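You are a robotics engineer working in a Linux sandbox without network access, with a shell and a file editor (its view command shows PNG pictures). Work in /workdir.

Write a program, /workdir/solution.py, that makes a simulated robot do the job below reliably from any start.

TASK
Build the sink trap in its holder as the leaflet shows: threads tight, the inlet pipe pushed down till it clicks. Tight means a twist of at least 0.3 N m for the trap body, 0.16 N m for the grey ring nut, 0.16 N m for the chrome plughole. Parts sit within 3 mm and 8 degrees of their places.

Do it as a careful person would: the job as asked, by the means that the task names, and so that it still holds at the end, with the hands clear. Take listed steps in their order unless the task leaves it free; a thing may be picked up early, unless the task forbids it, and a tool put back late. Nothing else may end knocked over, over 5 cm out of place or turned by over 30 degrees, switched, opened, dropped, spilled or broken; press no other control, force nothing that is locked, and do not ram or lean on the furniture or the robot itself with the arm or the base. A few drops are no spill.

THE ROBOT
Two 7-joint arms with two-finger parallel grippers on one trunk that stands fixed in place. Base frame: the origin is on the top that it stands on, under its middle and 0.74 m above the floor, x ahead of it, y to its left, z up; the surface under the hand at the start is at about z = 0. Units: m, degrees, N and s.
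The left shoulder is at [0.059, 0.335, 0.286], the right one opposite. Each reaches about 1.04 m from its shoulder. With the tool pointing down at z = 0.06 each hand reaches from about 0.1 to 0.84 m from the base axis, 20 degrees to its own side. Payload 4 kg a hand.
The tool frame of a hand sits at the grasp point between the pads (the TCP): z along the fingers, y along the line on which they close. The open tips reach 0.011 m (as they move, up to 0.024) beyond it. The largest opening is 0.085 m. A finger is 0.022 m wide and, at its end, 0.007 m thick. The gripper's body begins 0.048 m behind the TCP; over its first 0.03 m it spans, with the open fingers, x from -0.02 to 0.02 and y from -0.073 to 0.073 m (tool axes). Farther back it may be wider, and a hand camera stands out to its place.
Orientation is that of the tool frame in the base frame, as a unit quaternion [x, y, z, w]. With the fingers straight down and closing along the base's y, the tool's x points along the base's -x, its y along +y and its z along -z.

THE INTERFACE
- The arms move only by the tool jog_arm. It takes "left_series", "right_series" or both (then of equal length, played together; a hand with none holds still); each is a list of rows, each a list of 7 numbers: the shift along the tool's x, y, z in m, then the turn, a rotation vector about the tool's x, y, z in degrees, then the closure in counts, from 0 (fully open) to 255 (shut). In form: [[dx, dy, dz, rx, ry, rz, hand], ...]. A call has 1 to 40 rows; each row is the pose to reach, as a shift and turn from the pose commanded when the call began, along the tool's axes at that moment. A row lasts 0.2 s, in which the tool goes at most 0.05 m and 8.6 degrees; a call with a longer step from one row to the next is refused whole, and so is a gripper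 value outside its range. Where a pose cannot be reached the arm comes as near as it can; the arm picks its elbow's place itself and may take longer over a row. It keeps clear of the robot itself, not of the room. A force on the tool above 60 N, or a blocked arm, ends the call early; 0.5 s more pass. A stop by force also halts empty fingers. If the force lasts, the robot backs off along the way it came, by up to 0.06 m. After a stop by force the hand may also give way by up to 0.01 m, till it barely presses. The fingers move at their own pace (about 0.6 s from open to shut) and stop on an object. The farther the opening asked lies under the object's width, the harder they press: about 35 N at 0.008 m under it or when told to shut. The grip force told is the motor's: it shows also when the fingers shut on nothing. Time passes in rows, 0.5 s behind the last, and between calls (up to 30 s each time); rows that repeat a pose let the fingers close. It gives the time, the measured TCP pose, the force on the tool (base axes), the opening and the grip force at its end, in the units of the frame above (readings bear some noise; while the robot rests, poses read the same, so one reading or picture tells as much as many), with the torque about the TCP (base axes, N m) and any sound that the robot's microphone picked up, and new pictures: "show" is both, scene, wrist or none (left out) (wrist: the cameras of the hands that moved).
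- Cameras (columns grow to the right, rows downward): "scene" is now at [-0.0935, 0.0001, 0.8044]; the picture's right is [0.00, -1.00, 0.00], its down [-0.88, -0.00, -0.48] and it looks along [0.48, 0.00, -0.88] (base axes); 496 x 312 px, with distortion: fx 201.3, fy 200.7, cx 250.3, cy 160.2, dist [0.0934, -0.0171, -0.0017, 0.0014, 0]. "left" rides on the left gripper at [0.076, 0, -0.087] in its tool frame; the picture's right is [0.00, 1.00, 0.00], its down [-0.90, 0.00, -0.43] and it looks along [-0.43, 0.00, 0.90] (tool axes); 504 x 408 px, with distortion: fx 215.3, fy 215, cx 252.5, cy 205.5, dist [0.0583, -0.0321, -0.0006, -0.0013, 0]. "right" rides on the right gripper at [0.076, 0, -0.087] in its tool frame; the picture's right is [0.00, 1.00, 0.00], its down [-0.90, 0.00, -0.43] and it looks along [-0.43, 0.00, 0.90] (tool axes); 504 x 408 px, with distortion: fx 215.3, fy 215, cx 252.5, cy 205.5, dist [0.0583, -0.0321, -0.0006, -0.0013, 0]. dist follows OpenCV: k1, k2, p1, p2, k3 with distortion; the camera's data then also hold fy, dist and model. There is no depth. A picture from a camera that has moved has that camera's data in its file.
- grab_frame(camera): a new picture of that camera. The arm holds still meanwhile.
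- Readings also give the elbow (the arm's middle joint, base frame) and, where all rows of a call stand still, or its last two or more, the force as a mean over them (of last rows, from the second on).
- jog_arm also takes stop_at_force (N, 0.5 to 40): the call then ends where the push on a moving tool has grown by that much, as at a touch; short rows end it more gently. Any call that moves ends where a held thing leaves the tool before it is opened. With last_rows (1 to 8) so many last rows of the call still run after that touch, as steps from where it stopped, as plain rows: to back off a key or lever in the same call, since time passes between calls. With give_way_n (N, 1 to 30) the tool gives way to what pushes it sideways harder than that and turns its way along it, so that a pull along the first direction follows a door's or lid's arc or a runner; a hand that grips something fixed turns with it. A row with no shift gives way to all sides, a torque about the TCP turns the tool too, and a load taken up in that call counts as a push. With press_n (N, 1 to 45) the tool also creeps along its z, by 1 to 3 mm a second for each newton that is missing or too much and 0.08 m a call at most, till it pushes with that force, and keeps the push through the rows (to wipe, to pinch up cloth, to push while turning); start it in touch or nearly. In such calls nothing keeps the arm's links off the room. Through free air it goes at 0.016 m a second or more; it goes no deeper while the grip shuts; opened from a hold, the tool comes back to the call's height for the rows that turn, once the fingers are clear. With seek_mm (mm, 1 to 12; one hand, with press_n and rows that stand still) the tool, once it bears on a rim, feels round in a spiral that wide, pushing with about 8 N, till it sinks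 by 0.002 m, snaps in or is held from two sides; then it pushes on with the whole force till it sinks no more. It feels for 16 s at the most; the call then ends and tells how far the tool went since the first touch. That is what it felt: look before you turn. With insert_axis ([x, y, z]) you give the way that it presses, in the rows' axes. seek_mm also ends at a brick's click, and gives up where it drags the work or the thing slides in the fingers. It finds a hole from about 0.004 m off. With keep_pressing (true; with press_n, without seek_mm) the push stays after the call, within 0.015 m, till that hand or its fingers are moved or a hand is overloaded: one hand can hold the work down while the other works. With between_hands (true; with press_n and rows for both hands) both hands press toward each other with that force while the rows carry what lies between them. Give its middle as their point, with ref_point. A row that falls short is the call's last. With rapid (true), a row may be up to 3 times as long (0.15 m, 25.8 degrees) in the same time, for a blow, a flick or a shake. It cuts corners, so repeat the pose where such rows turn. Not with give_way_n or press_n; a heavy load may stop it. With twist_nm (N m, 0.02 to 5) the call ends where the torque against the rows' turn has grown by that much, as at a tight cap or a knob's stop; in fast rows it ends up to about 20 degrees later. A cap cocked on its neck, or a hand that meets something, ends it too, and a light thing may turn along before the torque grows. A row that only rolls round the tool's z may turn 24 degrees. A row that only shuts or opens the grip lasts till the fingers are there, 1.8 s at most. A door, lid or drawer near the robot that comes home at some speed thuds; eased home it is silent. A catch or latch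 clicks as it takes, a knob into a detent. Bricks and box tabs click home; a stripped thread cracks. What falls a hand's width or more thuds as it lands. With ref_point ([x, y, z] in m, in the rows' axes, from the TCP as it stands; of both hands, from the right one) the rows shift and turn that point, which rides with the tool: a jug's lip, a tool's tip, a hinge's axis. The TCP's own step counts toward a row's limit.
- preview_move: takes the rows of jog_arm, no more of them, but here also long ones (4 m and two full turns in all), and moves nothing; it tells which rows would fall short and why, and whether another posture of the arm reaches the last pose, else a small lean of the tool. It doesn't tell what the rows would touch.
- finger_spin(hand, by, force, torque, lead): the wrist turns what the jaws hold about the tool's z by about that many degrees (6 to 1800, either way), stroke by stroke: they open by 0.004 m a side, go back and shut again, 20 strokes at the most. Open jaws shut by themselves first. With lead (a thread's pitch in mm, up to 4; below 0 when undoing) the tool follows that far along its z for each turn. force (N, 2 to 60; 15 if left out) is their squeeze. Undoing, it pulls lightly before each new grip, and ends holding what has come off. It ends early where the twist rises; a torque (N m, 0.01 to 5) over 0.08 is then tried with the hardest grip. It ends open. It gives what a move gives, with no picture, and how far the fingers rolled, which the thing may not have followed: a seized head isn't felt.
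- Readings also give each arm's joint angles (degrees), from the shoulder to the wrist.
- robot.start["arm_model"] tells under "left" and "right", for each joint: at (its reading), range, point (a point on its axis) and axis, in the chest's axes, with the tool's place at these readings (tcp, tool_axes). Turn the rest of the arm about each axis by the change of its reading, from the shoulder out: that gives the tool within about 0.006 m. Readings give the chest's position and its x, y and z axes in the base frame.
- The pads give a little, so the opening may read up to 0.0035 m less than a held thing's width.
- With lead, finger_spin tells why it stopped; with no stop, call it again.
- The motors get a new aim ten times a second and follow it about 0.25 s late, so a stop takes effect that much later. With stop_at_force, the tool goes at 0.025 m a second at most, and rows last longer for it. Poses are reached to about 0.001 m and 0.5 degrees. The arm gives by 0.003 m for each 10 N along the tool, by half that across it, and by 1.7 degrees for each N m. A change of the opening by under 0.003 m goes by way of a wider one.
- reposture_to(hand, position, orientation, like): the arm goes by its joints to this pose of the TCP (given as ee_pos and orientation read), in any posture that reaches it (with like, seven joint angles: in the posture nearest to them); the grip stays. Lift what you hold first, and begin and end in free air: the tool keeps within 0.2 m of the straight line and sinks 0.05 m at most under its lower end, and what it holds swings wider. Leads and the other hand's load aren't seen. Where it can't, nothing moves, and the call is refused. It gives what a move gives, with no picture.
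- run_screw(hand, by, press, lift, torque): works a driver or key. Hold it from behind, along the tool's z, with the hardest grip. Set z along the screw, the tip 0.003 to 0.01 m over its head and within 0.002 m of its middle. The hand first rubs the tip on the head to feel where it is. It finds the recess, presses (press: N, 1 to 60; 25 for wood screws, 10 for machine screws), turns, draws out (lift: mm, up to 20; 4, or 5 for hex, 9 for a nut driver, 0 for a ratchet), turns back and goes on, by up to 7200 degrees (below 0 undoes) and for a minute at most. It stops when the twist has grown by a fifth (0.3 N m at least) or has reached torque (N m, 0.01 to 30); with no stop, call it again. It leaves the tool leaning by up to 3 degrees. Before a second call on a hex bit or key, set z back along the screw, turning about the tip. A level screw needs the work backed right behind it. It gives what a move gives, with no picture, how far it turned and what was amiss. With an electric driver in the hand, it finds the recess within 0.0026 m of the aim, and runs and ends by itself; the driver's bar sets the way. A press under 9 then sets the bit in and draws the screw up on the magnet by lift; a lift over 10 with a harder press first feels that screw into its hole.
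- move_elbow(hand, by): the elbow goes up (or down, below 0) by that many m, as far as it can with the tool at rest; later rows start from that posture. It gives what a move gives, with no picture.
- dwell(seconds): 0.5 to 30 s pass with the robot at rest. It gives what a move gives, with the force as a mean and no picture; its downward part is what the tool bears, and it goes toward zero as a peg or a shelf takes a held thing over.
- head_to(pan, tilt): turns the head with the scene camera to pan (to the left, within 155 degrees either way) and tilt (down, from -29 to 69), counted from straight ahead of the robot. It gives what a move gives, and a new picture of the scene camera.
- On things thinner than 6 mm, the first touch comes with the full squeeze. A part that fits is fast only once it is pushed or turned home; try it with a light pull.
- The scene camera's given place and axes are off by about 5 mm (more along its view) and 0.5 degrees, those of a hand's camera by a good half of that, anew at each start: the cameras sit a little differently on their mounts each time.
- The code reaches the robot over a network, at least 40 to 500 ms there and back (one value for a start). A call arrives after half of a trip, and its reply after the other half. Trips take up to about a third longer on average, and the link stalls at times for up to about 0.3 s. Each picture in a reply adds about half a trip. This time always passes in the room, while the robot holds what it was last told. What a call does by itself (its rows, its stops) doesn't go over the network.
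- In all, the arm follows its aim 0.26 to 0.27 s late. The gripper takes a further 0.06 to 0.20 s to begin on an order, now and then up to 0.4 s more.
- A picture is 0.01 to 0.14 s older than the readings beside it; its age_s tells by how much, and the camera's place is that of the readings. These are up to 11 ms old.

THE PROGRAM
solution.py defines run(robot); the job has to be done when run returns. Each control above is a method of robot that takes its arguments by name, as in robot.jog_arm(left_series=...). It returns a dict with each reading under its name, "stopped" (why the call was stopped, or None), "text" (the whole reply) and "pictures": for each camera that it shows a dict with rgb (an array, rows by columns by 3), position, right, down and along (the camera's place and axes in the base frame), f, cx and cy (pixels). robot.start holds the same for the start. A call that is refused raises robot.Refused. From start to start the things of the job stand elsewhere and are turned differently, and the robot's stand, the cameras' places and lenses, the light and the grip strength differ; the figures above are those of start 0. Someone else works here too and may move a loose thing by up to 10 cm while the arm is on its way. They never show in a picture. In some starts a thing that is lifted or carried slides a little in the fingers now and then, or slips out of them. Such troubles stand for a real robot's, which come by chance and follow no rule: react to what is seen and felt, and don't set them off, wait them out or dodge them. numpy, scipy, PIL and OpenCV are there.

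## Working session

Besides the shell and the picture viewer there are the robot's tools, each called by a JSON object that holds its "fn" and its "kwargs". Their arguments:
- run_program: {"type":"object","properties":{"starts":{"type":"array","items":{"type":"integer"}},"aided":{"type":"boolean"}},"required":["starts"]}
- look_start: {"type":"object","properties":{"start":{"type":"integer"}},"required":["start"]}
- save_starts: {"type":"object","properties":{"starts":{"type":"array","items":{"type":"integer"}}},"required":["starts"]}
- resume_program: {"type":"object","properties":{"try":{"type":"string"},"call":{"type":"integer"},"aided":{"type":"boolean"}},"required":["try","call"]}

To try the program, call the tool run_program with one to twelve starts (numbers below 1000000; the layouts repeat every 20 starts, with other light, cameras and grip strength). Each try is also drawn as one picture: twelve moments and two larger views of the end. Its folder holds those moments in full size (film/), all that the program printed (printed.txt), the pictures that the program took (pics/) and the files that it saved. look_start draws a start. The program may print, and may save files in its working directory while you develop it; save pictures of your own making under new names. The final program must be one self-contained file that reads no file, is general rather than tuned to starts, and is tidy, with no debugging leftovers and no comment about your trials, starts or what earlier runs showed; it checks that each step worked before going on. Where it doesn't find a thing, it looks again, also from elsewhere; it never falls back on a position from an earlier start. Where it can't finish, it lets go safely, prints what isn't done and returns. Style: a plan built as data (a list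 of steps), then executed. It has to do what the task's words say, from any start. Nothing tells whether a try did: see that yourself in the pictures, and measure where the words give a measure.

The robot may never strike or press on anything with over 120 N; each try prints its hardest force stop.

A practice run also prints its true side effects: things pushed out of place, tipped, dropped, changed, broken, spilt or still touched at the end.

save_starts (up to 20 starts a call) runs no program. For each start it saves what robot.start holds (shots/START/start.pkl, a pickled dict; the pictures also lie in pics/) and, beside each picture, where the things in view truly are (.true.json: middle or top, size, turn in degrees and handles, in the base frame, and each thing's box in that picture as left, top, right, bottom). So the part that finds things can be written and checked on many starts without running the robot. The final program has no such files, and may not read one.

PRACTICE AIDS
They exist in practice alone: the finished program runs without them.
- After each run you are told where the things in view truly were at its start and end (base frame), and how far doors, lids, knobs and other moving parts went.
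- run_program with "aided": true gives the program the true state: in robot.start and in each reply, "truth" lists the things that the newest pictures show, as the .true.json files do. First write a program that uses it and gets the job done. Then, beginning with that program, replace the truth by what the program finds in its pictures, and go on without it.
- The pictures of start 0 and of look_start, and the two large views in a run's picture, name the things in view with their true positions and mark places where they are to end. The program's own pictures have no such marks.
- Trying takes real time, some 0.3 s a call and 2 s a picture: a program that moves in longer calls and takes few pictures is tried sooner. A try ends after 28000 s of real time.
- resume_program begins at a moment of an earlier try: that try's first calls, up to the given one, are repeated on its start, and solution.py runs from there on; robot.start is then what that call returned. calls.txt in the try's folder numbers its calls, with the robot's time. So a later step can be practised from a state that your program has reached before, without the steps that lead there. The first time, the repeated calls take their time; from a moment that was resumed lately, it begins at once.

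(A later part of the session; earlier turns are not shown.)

```bash
cd /workdir && cat src/10_vision.py
```

```text
# ---------------------------------------------------------------- seeing

MOUNT_PLAY = np.array([0.003, 0.003, 0.005, 0.005, 0.005, 0.005])
ON_TABLE = np.array([0.01, 0.01, 0.0, 0.0, 0.0, 0.2])
WORK_AREA = np.array([[-0.1, -0.56], [0.62, 0.5]])


def ramp(values, zero, one):
    return np.clip((values - zero) / (one - zero), 0, 1)


def sample(image, pixels):
    """The image's values at an array of pixel places."""
    flat = pixels.reshape(-1, 2).astype(np.float32)
    padded = np.vstack([flat, np.zeros((-len(flat) % 1024, 2), np.float32)]).reshape(-1, 1024, 2)
    values = cv2.remap(image, padded, None, cv2.INTER_LINEAR)
    return values.reshape(-1, *image.shape[2:])[:len(flat)].reshape(*pixels.shape[:-1], *image.shape[2:])


def hand_pieces(gap):
    """Convex pieces of the gripper in the tool frame."""
    half, tip = gap / 2, tip_length(gap)
    pieces = [block((-0.02, -0.04, -0.07), (0.022, 0.04, -0.05))]
    for side in (1, -1):
        pad = block((-0.012, half, tip - 0.04), (0.012, half + 0.009, tip + 0.001))
        knuckle = block((-0.016, half + 0.002, tip - 0.045), (0.016, half + 0.026, tip - 0.036))
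        root = block((-0.02, 0.008, -0.072), (0.02, 0.075, -0.068))
        pieces += [pad * [1, side, 1], np.vstack([knuckle, root]) * [1, side, 1]]
    return pieces


class View:
    """One picture: where points appear in it, and what colour it shows there."""

    def __init__(self, picture, mount=None, hand=()):
        self.origin = np.array(picture["position"], float)
        self.axes = np.array([picture["right"], picture["down"], picture["along"]], float)
        self.focus = np.array([picture["f"], picture.get("fy", picture["f"])])
        self.centre = np.array([picture["cx"], picture["cy"]])
        self.lens = picture.get("dist", [0.0] * 5)
        self.mount = np.zeros(6) if mount is None else mount
        rgb = cv2.GaussianBlur(picture["rgb"].astype(np.float32), (0, 0), 0.6)
        self.clear = np.zeros(rgb.shape[:2], np.float32)
        self.clear[2:-2, 2:-2] = 1
        for piece in hand:
            cv2.fillConvexPoly(self.clear, cv2.convexHull(self.project(piece).round().astype(np.int32)), 0)
        self.read_colours(rgb)

    def read_colours(self, rgb):
        """Colours are judged against the green mat, which takes out light and colour cast."""
        red, green, blue = np.moveaxis(np.log(rgb + 6), 2, 0)
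        tones = np.dstack([(red + green + blue) / 3, green - (red + blue) / 2, red - blue])
        seen = tones[::3, ::3][self.clear[::3, ::3] > 0]
        seen = seen[(np.abs(seen[:, 2]) < 0.35) & (seen[:, 0] > np.percentile(seen[:, 0], 15))]
        mat = np.median(seen[seen[:, 1] > np.percentile(seen[:, 1], 85) - 0.03], axis=0)
        light, greenness, warmth = np.moveaxis(tones - mat, 2, 0)
        foreign = ramp(greenness, -0.02, -0.065)
        neutral = foreign * ramp(np.abs(warmth), 0.4, 0.25) * ramp(greenness, -0.3, -0.2)
        self.paints = {
            "mat": (1 - foreign) * ramp(np.abs(warmth), 0.3, 0.15),
            "white": neutral, "grey": neutral, "chrome": neutral,
            "red": ramp(greenness, -0.1, -0.27) * ramp(warmth, 0.1, 0.3),
            "blue": ramp(warmth, -0.25, -0.8),
            "black": ramp(light, -0.3, -0.8) * ramp(np.abs(warmth), 0.7, 0.4),
            "wood": ramp(warmth, 0.2, 0.45) * ramp(greenness, -0.25, -0.15),
        }
        self.light = light
        level = math.exp(mat[0])
        self.contrast = np.dstack([rgb.mean(axis=2), 2.5 * (rgb[..., 1] - (rgb[..., 0] + rgb[..., 2]) / 2),
                                   0.8 * (rgb[..., 0] - rgb[..., 2])]).astype(np.float32) / level

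    def project(self, points, mount=None):
        mount = self.mount if mount is None else mount
        local = (points - self.origin) @ self.axes.T @ turn_matrix(mount[3:]) - mount[:3]
        x, y = np.moveaxis(np.clip(local[..., :2] / np.maximum(local[..., 2:], 1e-3), -1.6, 1.6), -1, 0)
        k1, k2, p1, p2 = self.lens[:4]
        square = x * x + y * y
        swell = 1 + np.minimum(square, 2.5) * (k1 + k2 * np.minimum(square, 2.5))
        bent = np.stack([x * swell + 2 * p1 * x * y + p2 * (square + 2 * x * x),
                         y * swell + p1 * (square + 2 * y * y) + 2 * p2 * x * y], axis=-1)
        return bent * self.focus + self.centre

    def pixel_size(self, point):
        return max(0.02, (point - self.origin) @ self.axes[2]) / self.focus[0]


def depth_inside(pixels, corners):
    """How far pixels lie inside a convex polygon; negative outside."""
    edges = np.roll(corners, -1, axis=0) - corners
    edges = edges / np.maximum(np.linalg.norm(edges, axis=1), 1e-6)[:, None]
    offsets = pixels[:, None] - corners
    return (edges[:, 0] * offsets[..., 1] - edges[:, 1] * offsets[..., 0]).min(axis=1)


def border(pieces, pose, view, hole=False):
    """Points and outward normals along the border of what convex pieces cover in the picture,
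    or of the hole that is seen through all of them."""
    flats = [view.project(pose.apply(piece)).astype(np.float32) for piece in pieces]
    orders = [cv2.convexHull(flat, returnPoints=False)[:, 0] for flat in flats]
    spacing = max(2.0, max(np.ptp(flat, axis=0).max() for flat in flats) / 40)
    points, normals = [], []
    for piece, flat, order in zip(pieces, flats, orders):
        loop = np.r_[order, order[0]]
        sides = np.diff(flat[loop], axis=0)
        lengths = np.maximum(np.linalg.norm(sides, axis=1), 1e-6)
        ends = np.r_[0, np.cumsum(lengths)]
        along = np.arange(spacing / 2, ends[-1], spacing)
        side = np.searchsorted(ends, along) - 1
        share = ((along - ends[side]) / lengths[side])[:, None]
        here = piece[loop[side]] * (1 - share) + piece[loop[side + 1]] * share
        outward = sides[side][:, ::-1] * [1, -1] / lengths[side, None]
        pixels = view.project(pose.apply(here)) + (0 if hole else outward)
        shown = np.ones(len(here), bool)
        for other, other_order in zip(flats, orders):
            if other is not flat:
                shown &= (depth_inside(pixels, other[other_order]) > 0) == hole
        points.append(here[shown])
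        normals.append(-outward[shown] if hole else outward[shown])
    return np.vstack(points), np.vstack(normals)


def outline(shape, pose, view):
    """Points on a thing's visible edges in its own frame, their outward normals in the picture,
    and which of them belong to marks."""
    borders = [border(shape.pieces, pose, view)] + [border(mark, pose, view, hole=True) for mark in shape.marks]
    points, normals = (np.vstack(column) for column in zip(*borders))
    return points, normals, np.arange(len(points)) >= len(borders[0][0])


def find_edges(view, pixels, normals, spread, paint=None):
    """How far along each normal the likeliest edge lies, and how distinct it is (0 to 1).

    With paint, only edges where that paint ends count.
    """
    steps = np.arange(-math.ceil(2.5 * spread) - 1.5, math.ceil(2.5 * spread) + 1.6, 0.5)
    places = pixels[:, None] + normals[:, None] * steps[:, None]
    if paint:
        profile = sample(view.paints[paint], places)
        slope = 0.3 * np.maximum(profile[:, :-2] - profile[:, 2:], 0) + 1e-6
    else:
        profile = sample(view.contrast, places)
        slope = np.linalg.norm(profile[:, 2:] - profile[:, :-2], axis=2)
    slope = slope * (sample(view.clear, places)[:, 1:-1] > 0.99)
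    steps = steps[1:-1]
    before, middle, after = slope[:, :-2], slope[:, 1:-1], slope[:, 2:]
    peaks = (middle >= before) & (middle > after) & (before > 0) & (after > 0)
    merit = peaks * np.sqrt(np.minimum(middle, 0.15)) * np.exp(-0.5 * (steps[1:-1] / spread) ** 2)
    best = np.arange(len(pixels)), merit.argmax(axis=1)
    bend = np.minimum(before[best] - 2 * middle[best] + after[best], -1e-9)
    offsets = steps[1:-1][best[1]] + 0.25 * np.clip((before[best] - after[best]) / bend, -1, 1)
    return offsets, peaks[best] * ramp(middle[best], 0.015, 0.06)


def refine(shape, pose, views, freedom, spreads=(3, 2, 1.5, 1, 1), mount=None):
    """Moves a pose until the thing's edges lie on the edges in the views.

    freedom: how far each of the three shifts and three turns may plausibly go (0 holds it).
    With mount, the views' common camera mount is adjusted too, in place.
    The score is the share of the outline that has an edge under it.
    """
    scale = np.r_[freedom[:5], freedom[5] * (shape.period > 0 or pose.tilt > 30), MOUNT_PLAY * (mount is not None)]
    moved = np.zeros(12)
    for spread in spreads:
        rows, misses, weights, seen = [], [], [], 0
        for view in views:
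            points, normals, _ = outline(shape, pose, view)
            pixels = view.project(pose.apply(points))
            seen += sample(view.clear, pixels).sum()
            offsets, strength = find_edges(view, pixels, normals, spread, shape.paint if spread > 2 else None)
            slopes = np.zeros((len(points), 12))
            for index in np.flatnonzero(scale):
                change = np.eye(12)[index] * scale[index] * 0.01
                shifted = view.project(pose.nudged(change[:6], shape.pivot).apply(points), view.mount + change[6:])
                slopes[:, index] = np.sum((shifted - pixels) * normals, axis=1) * 100
            rows.append(slopes)
            misses.append(offsets)
            weights.append(strength)
        rows, misses, weights = np.vstack(rows), np.concatenate(misses), np.concatenate(weights)
        step = np.zeros(12)
        for tolerance in (spread, 0.7 * spread, 0.5 * spread, 0.5 * spread):
            trust = weights / (1 + ((misses - rows @ step) / tolerance) ** 2) ** 2
            step = np.linalg.solve(rows.T @ (rows * trust[:, None]) + np.eye(12), rows.T @ (trust * misses) - moved)
        moved += step
        pose = pose.nudged((step * scale)[:6], shape.pivot)
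        if mount is not None:
            mount += (step * scale)[6:]
    pose.score = float(np.sum(weights * (np.abs(misses - rows @ step) < 1.0)) / max(seen, 20))
    return pose


def floor_grid(area, cell):
    return np.dstack(np.meshgrid(*(np.arange(low, high, cell) for low, high in area.T), [0.0], indexing="ij"))


def likely_places(shape, views, area, level, count):
    """Places where the views show a patch of a thing's paint as wide as the thing's top."""
    points = np.vstack([piece for piece in shape.pieces if np.allclose(piece[:, :2].mean(axis=0), 0)])
    points = points[points[:, 2] > 0.35 * shape.height]
    radii = np.linalg.norm(points[:, :2], axis=1)
    radius, height = min(radii.max(), 0.055), points[radii > radii.max() - 1e-4, 2].max()
    cell, margin = (0.008, 0.028) if shape is HOLDER else (0.0035, 0.008)
    reach = math.ceil((radius + margin) / cell) * cell
    distance = np.linalg.norm(floor_grid(np.array([[-reach] * 2, [reach + 1e-6] * 2]), cell), axis=2)
    inside = (distance < radius) & (distance > radius - (0.004 if shape is RING else margin))
    outside = (distance > radius + 0.002) & (distance < radius + margin)
    kernels = [(ring / ring.sum()).astype(np.float32) for ring in (inside, outside)]
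    grid = floor_grid(area + [[-reach], [reach]], cell) + UP * (level + height)
    total, weight = np.zeros(grid.shape[:2]), np.full(grid.shape[:2], 0.05)
    for view in views:
        pixels = view.project(grid)
        clear = sample(view.clear, pixels)
        both = np.dstack([clear, sample(view.paints[shape.paint], pixels) * clear])
        inner, outer = (cv2.filter2D(both, -1, kernel) for kernel in kernels)
        usable = np.minimum(inner[..., 0], outer[..., 0]) > 0.5
        total += usable * (inner[..., 1] / (inner[..., 0] + 1e-3) - outer[..., 1] / (outer[..., 0] + 1e-3))
        weight += usable
    merit = (total / weight).astype(np.float32)
    merit[np.any((grid[..., :2] < area[0]) | (grid[..., :2] > area[1]), axis=2)] = 0
    peaks = np.argwhere((merit == cv2.dilate(merit, np.ones((11, 11)))) & (merit > 0.12))
    return [at_height(grid[i, j], level) for i, j in sorted(peaks, key=lambda peak: -merit[tuple(peak)])[:count]]


def paint_match(shape, pose, views, shifts=np.zeros((1, 3)), alone=True):
    """For each shift of the pose, how well the thing's paint fills its outline and, if it stands alone, ends there."""
    total, weight = np.zeros(len(shifts)), np.full(len(shifts), 0.1)
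    for view in views:
        points, normals, marks = outline(shape, pose, view)
        pixels = view.project(pose.apply(points[~marks]))
        moves = view.project(pose.foot + shifts) - view.project(pose.foot)
        depth = normals[~marks] * max(1.0, 0.002 / view.pixel_size(pose.foot))
        inner, outer = pixels - depth + moves[:, None], pixels + depth + moves[:, None]
        clear = sample(view.clear, inner) * sample(view.clear, outer)
        paint = view.paints[shape.paint]
        total += np.mean(clear * (sample(paint, inner) - alone * sample(paint, outer)), axis=1)
        weight += clear.mean(axis=1)
    return total / weight


def fit_resting(shape, pose, views, reach, turn):
    """The best pose of a thing within reach and turn of a pose on the table; scored by both paint and edges."""
    views = [view for view in views if sample(view.clear, view.project(pose.foot + circle(0.02, shape.height, 8))).sum() > 2]
    if not views:
        return Pose(pose.foot, pose.axes)
    step = min(15.0 if shape is BODY else 7.5, turn / 4)
    for turns, span in ((np.arange(-turn, turn, step or 1), reach), (np.linspace(-step, step, 9) * 0.7, reach / 4)):
        shifts = floor_grid(np.array([[-span] * 2, [span + 1e-6] * 2]), span / 4).reshape(-1, 3)
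        trials = [pose.nudged(np.r_[np.zeros(5), angle], shape.pivot) for angle in (np.radians(turns) if turn else [0.0])]
        merits = np.array([paint_match(shape, trial, views, shifts) for trial in trials])
        best, shift = np.unravel_index(merits.argmax(), merits.shape)
        pose = Pose(trials[best].foot + shifts[shift], trials[best].axes)
        if merits.max() < 0.2:
            return pose
    pose = refine(shape, pose, views, ON_TABLE, (2.5, 1.5, 1, 1))
    pose.score = (1.0 if shape is HOLDER else pose.score) * paint_match(shape, pose, views)[0]
    return pose


def edge_match(shape, pose, views, changes, width):
    """For each change of the pose, how much contrast lies across the thing's outline (up to 1)."""
    pivot = pose.apply(UP * shape.pivot)
    turns = Rotation.from_rotvec(changes[:, 3:]).as_matrix()
    total, weight = np.zeros(len(changes)), np.full(len(changes), 1.0)
    for view in views:
        points, normals, _ = outline(shape, pose, view)
        pixels = view.project((pose.apply(points) - pivot) @ turns.transpose(0, 2, 1) + pivot + changes[:, None, :3])
        inner, outer = pixels - width * normals, pixels + width * normals
        clear = sample(view.clear, inner) * sample(view.clear, outer)
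        contrast = np.linalg.norm(sample(view.contrast, inner) - sample(view.contrast, outer), axis=2)
        total += np.sum(clear * np.sqrt(ramp(contrast, 0.02, 0.3)), axis=1)
        weight += clear.sum(axis=1)
    return total / weight


def fit_freely(shape, pose, views, freedom):
    """The best pose of a thing that is probably at this pose, but may be off by a few times the freedom."""
    near = refine(shape, pose, views, freedom, (2, 2, 1.5, 1, 1))
    dice = np.random.default_rng(0)
    freedom = freedom * [1, 1, 1, 1, 1, shape.period > 0]
    changes = np.zeros((1, 6))
    for spread, width, keep in ((2.5, 3.0, 40), (0.7, 2.0, 20), (0.3, 1.2, 20)):
        changes = np.repeat(changes, 2000 // len(changes), axis=0) + dice.normal(size=(2000, 6)) * freedom * spread
        changes = changes[edge_match(shape, pose, views, changes, width).argsort()[::-1][:keep]]
    far = refine(shape, pose.nudged(changes[0], shape.pivot), views, freedom, (2, 2, 1.5, 1, 1))
    return far if far.score > near.score + 0.05 else near


def find_things(shapes, views, area=WORK_AREA, taken=(), count=8):
    """Shares out the free places that show something among the things sought, the best matches first."""
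    matches = [(shape, fit_resting(shape, upright(place), views, 0.008, shape.period / 2))
               for shape in shapes for level in ((0.010, 0.0) if shape is RING else (0.0,))
               for place in likely_places(shape, views, area, level, count)]
    found, taken = {}, list(taken)
    for shape, pose in sorted(matches, key=lambda match: -match[1].score):
        free = all(np.linalg.norm((pose.foot - place)[:2]) > 0.035 for place in taken)
        if pose.score > 0.25 and shape not in found and free:
            found[shape] = pose
            taken.append(pose.foot)
    return found
```

```bash
cd /workdir && cat src/20_motion.py src/25_table.py
```

```text
# ---------------------------------------------------------------- arms

FULL_GAP = 0.085
WRIST_LENGTH = 0.309
TRAVEL_HEIGHT = 0.3
ROLL_STEP = 12.5  # degrees a row; faster rolls make the elbow swing out


@dataclass
class Stance:
    """A pose of the tool: fingers down and turned by yaw; pitch leans their tips away from the camera."""
    position: np.ndarray
    yaw: float
    pitch: float = 0.0

    @property
    def axes(self):
        return yaw_matrix(self.yaw) @ turn_matrix([0, -math.radians(self.pitch), 0]) @ np.diag([-1.0, 1.0, -1.0])

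    @property
    def wrist(self):
        return self.position - WRIST_LENGTH * self.axes[:, 2]

    def apply(self, points):
        return points @ self.axes.T + self.position

    def at(self, height):
        return Stance(at_height(self.position, height), self.yaw, self.pitch)

    def shifted(self, shift):
        return Stance(self.position + shift, self.yaw, self.pitch)


def tip_length(gap):
    """How far the finger tips reach beyond the TCP at this opening."""
    return 0.0572 * math.sqrt(1 - ((gap / 2 - 0.0056) / 0.0572) ** 2) - 0.0327


class Link:
    """The connection to the robot, with its newest readings."""

    def __init__(self, robot):
        self.robot = robot
        self.reading = dict(robot.start)
        self.latched = False  # whether a catch was last heard to take

    def call(self, control, **arguments):
        reply = getattr(self.robot, control)(**arguments)
        self.reading.update(reply)
        for sound in re.findall("snap|click|pop", str(reply.get("heard"))):
            self.latched = sound != "pop"
        return reply


class Arm:
    def __init__(self, link, name):
        self.link, self.name = link, name
        self.side = 1 if name == "left" else -1
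        self.shoulder = np.array([0.059, 0.335 * self.side, 0.286])
        self.aim, self.aim_axes = self.position, self.axes
        self.opening = FULL_GAP
        self.mount = np.zeros(6)

    def read(self, what):
        return np.array(self.link.reading[f"{self.name}_{what}"], float)

    @property
    def position(self):
        return self.read("ee_pos")

    @property
    def axes(self):
        return Rotation.from_quat(self.read("orientation")).as_matrix()

    @property
    def tool(self):
        return Pose(self.position, self.axes)

    @property
    def stance(self):
        """The commanded pose."""
        yaw = bearing(self.aim_axes[:, 1]) - 90
        return Stance(self.aim, yaw, math.degrees(math.atan2(self.aim_axes[:, 2] @ heading(yaw), -self.aim_axes[2, 2])))

    @property
    def gap(self):
        return float(self.read("finger_gap"))

    def stretch(self, stance):
        return np.linalg.norm(stance.wrist - self.shoulder)

    def roll(self, stance):
        """The last joint's angle in this stance with the elbow up; positive is anticlockwise."""
        return wrap(stance.yaw + 180 - bearing(stance.wrist - self.shoulder))

    def upright_at(self, position, roll):
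        return Stance(position, wrap(roll - 180 + bearing(position - self.shoulder)))

    def series(self, rows):
        closure = float(np.clip(255 * (1 - self.opening / FULL_GAP), 0, 255))
        return {f"{self.name}_series": [[float(value) for value in row] + [closure] for row in rows]}

    def jog(self, rows, **options):
        """Plays rows of shift and turn, and keeps track of the commanded pose that they count from."""
        stopped = self.link.call("jog_arm", **self.series(rows), **options)["stopped"]
        last = np.array(rows[-1], float)
        self.aim = self.aim + self.aim_axes @ last[:3]
        self.aim_axes = self.aim_axes @ turn_matrix(np.radians(last[3:]))
        shift = self.position - self.aim
        turn = Rotation.from_matrix(self.axes @ self.aim_axes.T).as_rotvec()
        lost = stopped or np.linalg.norm(turn) > 0.025
        sure = not (lost or "press_n" in options or np.linalg.norm(shift) > 0.002)
        self.aim = self.aim + shift * (min(1.0, 0.3 + 7 * np.linalg.norm(last[:3])) if sure else 1.0)
        self.aim_axes = turn_matrix(turn * (1.0 if lost else 0.25)) @ self.aim_axes
        return stopped

    def way(self, start, end, step=0.035):
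        """Stances from one to the other, curving round the shoulder and turning as the last joint allows."""
        reaches = [(stance.position - self.shoulder) * [1, 1, 0] for stance in (start, end)]
        swings, spans = [bearing(reach) for reach in reaches], np.linalg.norm(reaches, axis=1)
        allowed = self.roll(end) - self.roll(start) + swings[1] - swings[0]
        ends = np.array([[swings[0], spans[0], start.position[2], start.yaw, start.pitch],
                         [swings[1], spans[1], end.position[2],
                          start.yaw + allowed + wrap(end.yaw - start.yaw - allowed), end.pitch]])
        change = ends[1] - ends[0]
        length = np.linalg.norm(change[:3] * [math.radians(spans.max()), 1, 1])
        count = max(1, math.ceil(max(length / step, math.hypot(*change[3:]) / 7.5)))
        return [Stance(at_height(self.shoulder + span * heading(swing), z), yaw, pitch)
                for swing, span, z, yaw, pitch in np.linspace(*ends, count + 1)[1:]]

    def rows_for(self, stances):
        return [np.r_[self.aim_axes.T @ (stance.position - self.aim),
                      Rotation.from_matrix(self.aim_axes.T @ stance.axes).as_rotvec(degrees=True)]
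                for stance in stances]

    def follow(self, stances, **options):
        """Passes through the stances; gives the reason if it was stopped on the way."""
        first = self.rows_for(stances[:1])[0]
        excess = max(np.linalg.norm(first[:3]) / 0.045, np.linalg.norm(first[3:]) / 8.3)
        if excess > 1:
            self.jog(np.linspace(0, first, math.ceil(excess) + 1)[1:], **options)
        for first in range(0, len(stances), 40):
            stopped = self.jog(self.rows_for(stances[first:first + 40]), **options)
            if stopped:
                return stopped
        return None

    def move(self, stance, step=0.035, **options):
        return self.follow(self.way(self.stance, stance, step) + ([] if options else [stance]), **options)

    def swing(self, stance, lift=0.0):
        """Sets the fingers, rolls round a little higher up, and comes down to a stance close by."""
        angle = self.roll(self.stance) - self.roll(stance)
        rolls = [[0, 0, -lift, 0, 0, part] for part in np.linspace(0, angle, math.ceil(abs(angle) / ROLL_STEP) + 1)]
        descent = self.way(Stance(self.aim + UP * lift, stance.yaw), stance, 0.012)
        return self.jog([np.zeros(6)] + rolls + self.rows_for(descent + [stance]))

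    def settle(self, stance):
        """Moves to a stance and makes up for what is missing."""
        for _ in range(3):
            self.move(stance)
            if np.linalg.norm((self.aim - stance.position)[:2]) < 0.0003:
                return

    def rise(self, height):
        if self.aim[2] < height - 0.004:
            self.move(self.stance.at(height))

    def travel(self, stance):
        """Goes over everything on the table to above a stance."""
        self.rise(TRAVEL_HEIGHT)
        if self.move(stance.at(max(TRAVEL_HEIGHT, stance.position[2]))):
            raise Trouble(f"the {self.name} arm was stopped on its way")

    def can_reach(self, stance):
        rows = self.rows_for(self.way(self.stance, stance))
        return "every row is in reach" in self.link.robot.preview_move(**self.series(rows))["text"]

    def park(self):
        """Goes aside, into the posture with the elbow up."""
        rest = Stance(np.array([0.25, 0.62 * self.side, 0.36]), 150 * self.side)
        if np.linalg.norm(self.position - rest.position) < 0.01:
            return
        if abs(self.read("joint angles")[6] + self.side * self.roll(self.stance)) < 60:
            self.travel(rest)
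        self.rise(rest.position[2])
        posture = [-self.side * bearing(rest.position - self.shoulder), 0, 0, 90, 0, 90, -self.side * self.roll(rest)]
        self.link.call("reposture_to", hand=self.name, position=[float(value) for value in rest.position],
                       orientation=[float(value) for value in Rotation.from_matrix(rest.axes).as_quat()],
                       like=[float(angle) for angle in posture])
        self.aim, self.aim_axes = self.position, self.axes

    def set_fingers(self, opening, rows=2):
        self.opening = min(opening, FULL_GAP)
        self.jog(np.zeros((rows, 6)))

    def look(self):
        picture = self.link.call("grab_frame", camera=self.name)["pictures"][self.name]
        return View(picture, self.mount, [self.tool.apply(piece) for piece in hand_pieces(self.gap)])

    def look_at_fingers(self):
        """A view in the tool's own frame."""
        view = self.look()
        view.origin, view.axes = self.tool.inverse().apply(view.origin), view.axes @ self.axes
        return view


# ---------------------------------------------------------------- room on the table

MAP_CELL = 0.008


def posts(shape, pose):
    """Upright cylinders (x, y, radius, top) that take up the room of a thing."""
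    if shape is HOLDER:
        local = [(x, y, 0.024, 0.008) for x in (-0.037, 0, 0.037) for y in (-0.044, 0, 0.044)] + [(0, 0, 0.047, 0.02)]
    elif shape is REST:
        local = [(x, 0, 0.013, 0.011) for x in np.linspace(-0.028, 0.028, 5)]
    else:
        local = [(0, 0, shape.radius, shape.height)] + [(0.043, 0, 0.023, 0.054)] * (shape is BODY)
    local = np.array(local, float)
    return np.c_[pose.apply(local[:, :3] * [1, 1, 0])[:, :2], local[:, 2], local[:, 3] + pose.foot[2]]


def map_clutter(views, known):
    """Posts wherever no view shows bare mat and no known thing stands; taller the farther from bare mat."""
    grid = floor_grid(WORK_AREA + [[-0.08], [0.08]], MAP_CELL)
    bare = np.zeros(grid.shape[:2], bool)
    for view in views:
        pixels = view.project(grid)
        bare |= sample(view.paints["mat"], pixels) * sample(view.clear, pixels) > 0.7
    for x, y, radius, top in known:
        bare |= np.hypot(grid[..., 0] - x, grid[..., 1] - y) < radius + 0.008 + 0.3 * top
    depth = cv2.distanceTransform((~bare).astype(np.uint8), cv2.DIST_L2, 3)[~bare] * MAP_CELL
    return np.c_[grid[~bare][:, :2], np.full(len(depth), MAP_CELL / 2), np.minimum(2 * depth + 0.004, 0.27)]


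def near(obstacles, place, reach):
    return obstacles[np.linalg.norm(obstacles[:, :2] - place[:2], axis=1) - obstacles[:, 2] < reach]


def around(obstacles, place):
    """Those that matter to a hand at a place; what stands right under it does not."""
    return near(obstacles[np.linalg.norm(obstacles[:, :2] - place[:2], axis=1) > 0.01], place, 0.15)


def gaps(points, obstacles):
    """How far each point is beside, and how far above, each obstacle."""
    beside = np.linalg.norm(points[:, None, :2] - obstacles[:, :2], axis=2) - obstacles[:, 2]
    return beside, points[:, 2:] - obstacles[:, 3]


def clearance(points, obstacles):
    return np.maximum(*gaps(points, obstacles)).min(initial=1.0)


def lift_needed(points, obstacles, margin):
    beside, above = gaps(points, obstacles)
    return (margin - above[beside < margin]).max(initial=0.0)


def hand_points(gap):
    """Points on the fingers, the gripper's body and the camera, in the tool frame."""
    half, tip = gap / 2, tip_length(gap)
    profile = [(0.011, half, tip), (0.011, half + 0.008, tip), (0.011, half + 0.012, tip - 0.02),
               (0.014, half + 0.024, tip - 0.038), (0.02, half + 0.03, -0.048), (0.02, 0.02, -0.048),
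               (0.04, 0.03, -0.08)]
    points = [(x * across, y * side, z) for x, y, z in profile for across in (-1, 0, 1) for side in (-1, 1)]
    return np.array(points + [(x, y, z) for x, z in ((0.055, -0.075), (0.1, -0.07)) for y in (-0.025, 0, 0.025)])
```

```bash
cd /workdir && sed -n 1,310p src/30_job.py
```

```text
# ---------------------------------------------------------------- the job


@dataclass(frozen=True, eq=False)
class Fitting:
    """How a part is held and where it goes; heights are those of its foot."""
    shape: Shape
    width: float  # between the pads
    tips: float  # height of the finger tips above its foot
    entry: float  # where it first can touch what is already built
    seat: float  # where it comes to rest
    home: float = 0.0  # where it is when screwed tight
    twist: float = 0.0  # N m to tighten it with
    yaw: float = 0.0  # its turn when it is set in, if it is not round

    @property
    def name(self):
        return self.shape.name

    @property
    def opening(self):
        return self.width + 0.02


TRAP_BOTTOM = Fitting(BOTTOM, 0.058, 0.028, 0.020, 0.006)
BLACK_RING = Fitting(RING, 0.0597, -0.001, 0.058, 0.044)
# The body is tight a little short of three turns, which brings its outlet round to the right.
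TRAP_BODY = Fitting(BODY, 0.054, 0.056, 0.058, 0.055, home=0.049, twist=0.48, yaw=-95)
RED_SEAL = Fitting(SEAL, 0.0404, 0.006, 0.121, 0.117)
RING_NUT = Fitting(NUT, 0.0568, 0.003, 0.128, 0.1193, home=0.114, twist=0.3)
INLET_PIPE = Fitting(PIPE, 0.0487, 0.058, 0.132, 0.0865)
CHROME_PLUGHOLE = Fitting(PLUGHOLE, 0.058, 0.018, 0.159, 0.150, home=0.1435, twist=0.28)
BLUE_STOPPER = Fitting(STOPPER, 0.014, 0.019, 0.171, 0.162)

THREAD_TURN = 1080.0
STROKE = 206.0
CUP_HEIGHT = 0.1465
SQUEEZE = 0.01
IN_HAND = np.array([0.002, 0.0003, 0.002, 0.003, 0.04, 0.05])
IN_HOLDER = np.array([0.002, 0.002, 0.002, 0.04, 0.04, 0.1])


class Job:
    def __init__(self, robot):
        self.link = Link(robot)
        self.left, self.right = self.arms = Arm(self.link, "left"), Arm(self.link, "right")
        self.worker = self.left
        self.holder = {}  # its pose as each arm sees it
        self.loose = {}  # poses of the parts on the table
        self.built = {}  # poses in the holder's frame
        self.fixed = np.zeros((0, 4))  # posts for everything else
        self.held = None
        self.grip = None  # the held part's pose in the tool frame

    def use(self, arm):
        for other in self.arms:
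            if other is not arm:
                other.park()
        self.worker = arm
        return arm

    def axis(self, arm):
        return self.holder[arm].foot

    def obstacles(self, without=None):
        holder = self.holder[self.left]
        things = {**self.loose, **{shape: holder.carrying(pose) for shape, pose in self.built.items()}}
        return np.vstack([self.fixed] + [posts(shape, pose) for shape, pose in things.items() if shape is not without])

    # ------------------------------------------------------------ looking

    def overview(self, places=((0.32, 0.33), (0.40, 0.12), (0.20, 0.10))):
        views = []
        for arm in self.arms:
            self.use(arm).opening = FULL_GAP
            for x, y in places:
                arm.travel(Stance(np.array([x, y * arm.side, 0.32]), 90 * arm.side))
                views.append(arm.look())
        return views

    def second_overview(self):
        return self.overview(((0.45, 0.3), (0.3, 0.2), (0.32, 0.0)))

    def measure_holder(self, arm, rough):
        """Looks at the holder from all round, which also tells how the hand's camera sits."""
        self.use(arm)
        views = []
        for roll, height, back in ((-100, 0.2, 0.05), (-100, 0.12, 0.02), (0, 0.12, 0.02),
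                                   (0, 0.2, 0.0), (100, 0.2, 0.05), (100, 0.12, 0.02)):
            stance = arm.upright_at(at_height(rough.foot, height), roll)
            stance = stance.shifted(back * heading(stance.yaw))
            if not views:
                arm.travel(stance)
            arm.move(stance)
            views.append(arm.look())
        start = max((refine(HOLDER, upright(rough.foot, rough.yaw + turn), views, ON_TABLE, (8, 5, 3, 3, 2, 2))
                     for turn in (0, 90)), key=lambda pose: pose.score)
        pose = refine(HOLDER, start, views, ON_TABLE, (8, 5, 3, 2, 1.5, 1, 1), arm.mount)
        print("   holder", arm.name, pose.foot.round(4), round(pose.yaw, 1), round(pose.score, 2))
        if pose.score < 0.6:
            raise Trouble("the holder is not seen clearly")
        self.holder[arm] = upright(pose.foot, wrap(pose.yaw, 180))
        return views

    def survey(self):
        for arm in self.arms:
            arm.park()
        views = self.overview()
        rough = find_things([HOLDER], views, count=3) or find_things([HOLDER], self.second_overview(), count=3)
        if not rough:
            raise Trouble("the holder is not found")
        close = [view for arm in reversed(self.arms) for view in self.measure_holder(arm, rough[HOLDER])]
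        self.loose = find_things(PARTS, views, taken=[self.axis(self.left)])
        print("   loose", [(shape.name[-6:], round(pose.score, 2)) for shape, pose in self.loose.items()])
        self.fixed = posts(HOLDER, self.holder[self.left])
        if RING in self.loose and self.loose[RING].foot[2] > 0.005:
            rest = fit_resting(REST, upright(at_height(self.loose[RING].foot, 0)), views + close, 0.002, 90)
            self.fixed = np.vstack([self.fixed, posts(REST, rest)])
        self.fixed = np.vstack([self.fixed, map_clutter(views + close, self.obstacles())])

    def look_round(self, place):
        """Views of a place from two sides."""
        spans = {arm: np.linalg.norm((place - arm.shoulder)[:2]) for arm in self.arms}
        arm = self.use(min(self.arms, key=lambda each: abs(spans[each] - 0.42) - 0.1 * (each is self.worker)))
        above = arm.shoulder + np.clip(spans[arm], 0.28, 0.6) * heading(bearing(place - arm.shoulder))
        arm.rise(TRAVEL_HEIGHT)
        arm.opening = FULL_GAP
        views = []
        for roll in (-70, 70):
            arm.travel(arm.upright_at(at_height(above, TRAVEL_HEIGHT), roll))
            views.append(arm.look())
        return views

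    def search(self, shape):
        """Finds a part anew: first round where it was, then on the whole table."""
        last = self.loose.pop(shape, None)
        holder = [self.axis(self.left)]
        if last:
            self.loose.update(find_things([shape], self.look_round(last.foot), last.foot[:2] + [[-0.15], [0.15]],
                                          holder + [pose.foot for pose in self.loose.values()], 4))
        for look in (self.overview, self.second_overview):
            if shape not in self.loose:
                self.loose.update(find_things([part for part in PARTS if part not in self.built], look(), taken=holder))
        if shape not in self.loose:
            raise Trouble(f"the {shape.name} is not found")
        print("   search", shape.name, last and last.foot.round(3), self.loose[shape].foot.round(3), round(self.loose[shape].score, 2))

    def in_plain_view(self, shape, view):
        pose = self.loose[shape]
        top = pose.apply(UP * shape.pivot)
        taller = self.obstacles(shape)
        taller = taller[taller[:, 3] > top[2] + 0.005]
        return (np.linalg.norm((view.origin - top)[:2]) < view.origin[2] - top[2]
                and sample(view.clear, view.project(pose.apply(np.vstack(shape.pieces)))).min() > 0.99
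                and clearance(np.linspace(top, view.origin, 40), taller) > shape.radius)

    def watch(self, view, shapes):
        """Checks that those of these loose parts that should show in a view are still there."""
        for shape in shapes:
            if self.in_plain_view(shape, view) and fit_resting(shape, self.loose[shape], [view], 0.008, 0).score < 0.15:
                raise Astray(shape)

    def sight(self, arm, shape):
        """Notes exactly where the loose part under a hand is, and gives the view."""
        view = arm.look()
        pose = fit_resting(shape, self.loose[shape], [view], 0.007, min(shape.period / 2, 30))
        if pose.score < 0.25:
            raise Astray(shape)
        self.loose[shape] = pose
        return view

    def inspect(self, arm, fitting, height):
        """The pose, in the holder's frame, of a part that should be on top at this height; None if it is not seen."""
        holder, shape = self.holder[arm], fitting.shape
        above = at_height(holder.foot, max(height + shape.height + 0.045, 0.11))
        sense = math.copysign(1, arm.roll(arm.stance))
        arm.rise(above[2])
        arm.opening = FULL_GAP
        for rolls in ((50, -50), (-100, 0)):
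            arm.move(arm.upright_at(above, rolls[0] * sense))
            views = [arm.look()]
            arm.swing(arm.upright_at(above, rolls[1] * sense))
            views.append(arm.look())
            pose = fit_freely(shape, holder.carrying(upright(UP * height, fitting.yaw)), views, IN_HOLDER)
            print("   seen", fitting.name, ((pose.foot - holder.foot - UP * height) * 1000).round(1), round(pose.tilt, 1), round(pose.yaw, 1), round(pose.score, 2))
            if pose.score > 0.58 and paint_match(shape, pose, views, alone=False)[0] > 0.3:
                return holder.inverse().carrying(pose)
        return None

    @staticmethod
    def in_place(shape, pose, height):
        return np.linalg.norm(pose.apply(UP * shape.pivot) - UP * (height + shape.pivot)) < 0.003 and pose.tilt < 6

    # ------------------------------------------------------------ picking up

    def discomfort(self, arm, stance, points, obstacles):
        """A cost for a stance; infinite if it is out of reach or the hand has no room."""
        other = self.left if arm is self.right else self.right
        roll = abs(arm.roll(stance))
        if (roll > 130 or arm.stretch(stance) < 0.255 or arm.stretch(stance.at(TRAVEL_HEIGHT)) > 0.72
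                or np.linalg.norm((stance.wrist - other.shoulder)[:2]) < 0.18):
            return math.inf
        room = clearance(stance.apply(points), obstacles)
        if room < 0.001:
            return math.inf
        return (3 * max(0.0, 1 - room / 0.02) ** 2 + (roll / 110) ** 4 + 2 * abs(arm.stretch(stance) - 0.42)
                + (stance.pitch > 5) * (2 + stance.pitch / 30))

    def grasp(self, fitting, yaw, pitch):
        tips = self.loose[fitting.shape].apply(UP * fitting.tips)
        stance = Stance(at_height(tips, max(tips[2], 0.0008 + 0.011 * math.sin(math.radians(pitch)))), yaw, pitch)
        return stance.shifted(-tip_length(fitting.width) * stance.axes[:, 2])

    def grasps(self, fitting):
        """The ways to take a loose part, the best first."""
        pose = self.loose[fitting.shape]
        obstacles = around(self.obstacles(fitting.shape), pose.foot)
        points = np.vstack([hand_points(fitting.opening), hand_points(fitting.width)])
        ways = []
        for arm, pitch, yaw in itertools.product(self.arms, (0, 15, 30), range(0, 360, 10)):
            stance = self.grasp(fitting, yaw, pitch)
            cost = self.discomfort(arm, stance, points, obstacles)
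            if fitting is TRAP_BODY:
                placed = Stance(self.axis(arm), yaw - pose.yaw + self.holder[arm].yaw + fitting.yaw)
                cost += (arm.roll(placed) / 100) ** 6 + 2 * math.sin(math.radians(yaw - pose.yaw)) ** 2
            if cost < math.inf:
                ways.append((cost + 0.15 * (arm is not self.worker), arm, stance))
        return [way[1:] for way in sorted(ways, key=lambda way: way[0])]

    def hover(self, fitting, stance):
        """The stance with the open fingers just above a part and its neighbours."""
        points = stance.apply(hand_points(fitting.opening))
        top = self.loose[fitting.shape].apply(np.vstack(fitting.shape.pieces))[:, 2].max()
        lift = max(top + 0.025 - points[:, 2].min(), lift_needed(points, self.obstacles(), 0.015))
        return stance.shifted(UP * lift)

    def approach(self, fitting):
        """Brings a hand high above a loose part; gives the arm and the stance it will grasp in."""
        for arm, stance in self.grasps(fitting)[:12]:
            self.use(arm).travel(stance)
            if arm.can_reach(stance):
                return arm, stance
        raise Trouble(f"no hand can get at the {fitting.name}")

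    def take(self, fitting, neighbours):
        shape = fitting.shape
        arm, stance = self.approach(fitting)
        self.watch(arm.look(), neighbours)
        arm.opening = fitting.opening
        arm.move(self.hover(fitting, stance))
        self.watch(self.sight(arm, shape), neighbours)
        stance = self.grasp(fitting, stance.yaw, stance.pitch)
        arm.settle(stance.at(arm.aim[2]))
        if arm.move(stance, 0.005, stop_at_force=3):
            raise Astray(shape)
        self.watch(self.sight(arm, shape), neighbours)
        arm.settle(self.grasp(fitting, stance.yaw, stance.pitch))
        arm.set_fingers(fitting.width - SQUEEZE, 3)
        if not self.holds(arm, fitting):
            arm.set_fingers(fitting.opening)
            raise Astray(shape)
        pose = refine(shape, self.loose.pop(shape), [arm.look()], np.array([0.001, 0.001, 0, 0, 0, 0.05]), (2, 1.5, 1, 1))
        self.held, self.grip = fitting, arm.tool.inverse().carrying(pose)
        return arm

    def pick(self, fitting):
        """Takes hold of a loose part, looking for whatever has been moved, and gives the arm that has it."""
        found = {fitting.shape}
        for _ in range(8):
            if fitting.shape not in self.loose:
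                self.search(fitting.shape)
            try:
                return self.take(fitting, [shape for shape in self.loose if shape not in found])
            except Astray as astray:
                self.search(astray.shape)
                found.add(astray.shape)
        raise Trouble(f"the {fitting.name} could not be picked up")

    @staticmethod
    def holds(arm, fitting):
        return abs(arm.gap - fitting.width) < 0.003 and arm.read("finger_force") > 10

    def check_hold(self, arm):
        if not self.holds(arm, self.held):
            raise Astray(self.held.shape)

    def check_grip(self, arm):
        """Looks whether the held part has slid in the fingers, and notes how it sits; tells whether it is seen."""
        shape, view = self.held.shape, arm.look_at_fingers()
        seen = fit_freely(shape, self.grip, [view], IN_HAND)
        tops = np.array([pose.apply(UP * shape.pivot) for pose in (self.grip, seen)])
        turn = Rotation.from_matrix(self.grip.axes.T @ seen.axes).as_rotvec(degrees=True)
        across = np.linalg.norm(np.diff(view.project(tops), axis=0)) * view.pixel_size(tops[0])
        slid = across > 0.0011 or np.linalg.norm(tops[1] - tops[0]) > 0.0026 or np.linalg.norm(turn[:2]) > 2.5
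        print("   inhand", shape.name, ((tops[1] - tops[0]) * 1000).round(1), turn.round(1), round(seen.score, 2), "SLID" * int(slid))
        if seen.score > 0.5:
            self.grip = seen if slid else self.grip.carrying(upright(np.zeros(3), turn[2]))
        return seen.score > 0.5

    # ------------------------------------------------------------ carrying and setting down

    def stance_for(self, foot, yaw):
        """The stance in which the held part stands upright with its foot here."""
        up = self.grip.axes[:, 2]
        stance = Stance(foot, yaw, math.degrees(math.atan2(-up[0], -up[2])))
        return stance.shifted(-stance.axes @ self.grip.foot)

    def best_stance(self, arm, foot, turn=None):
```

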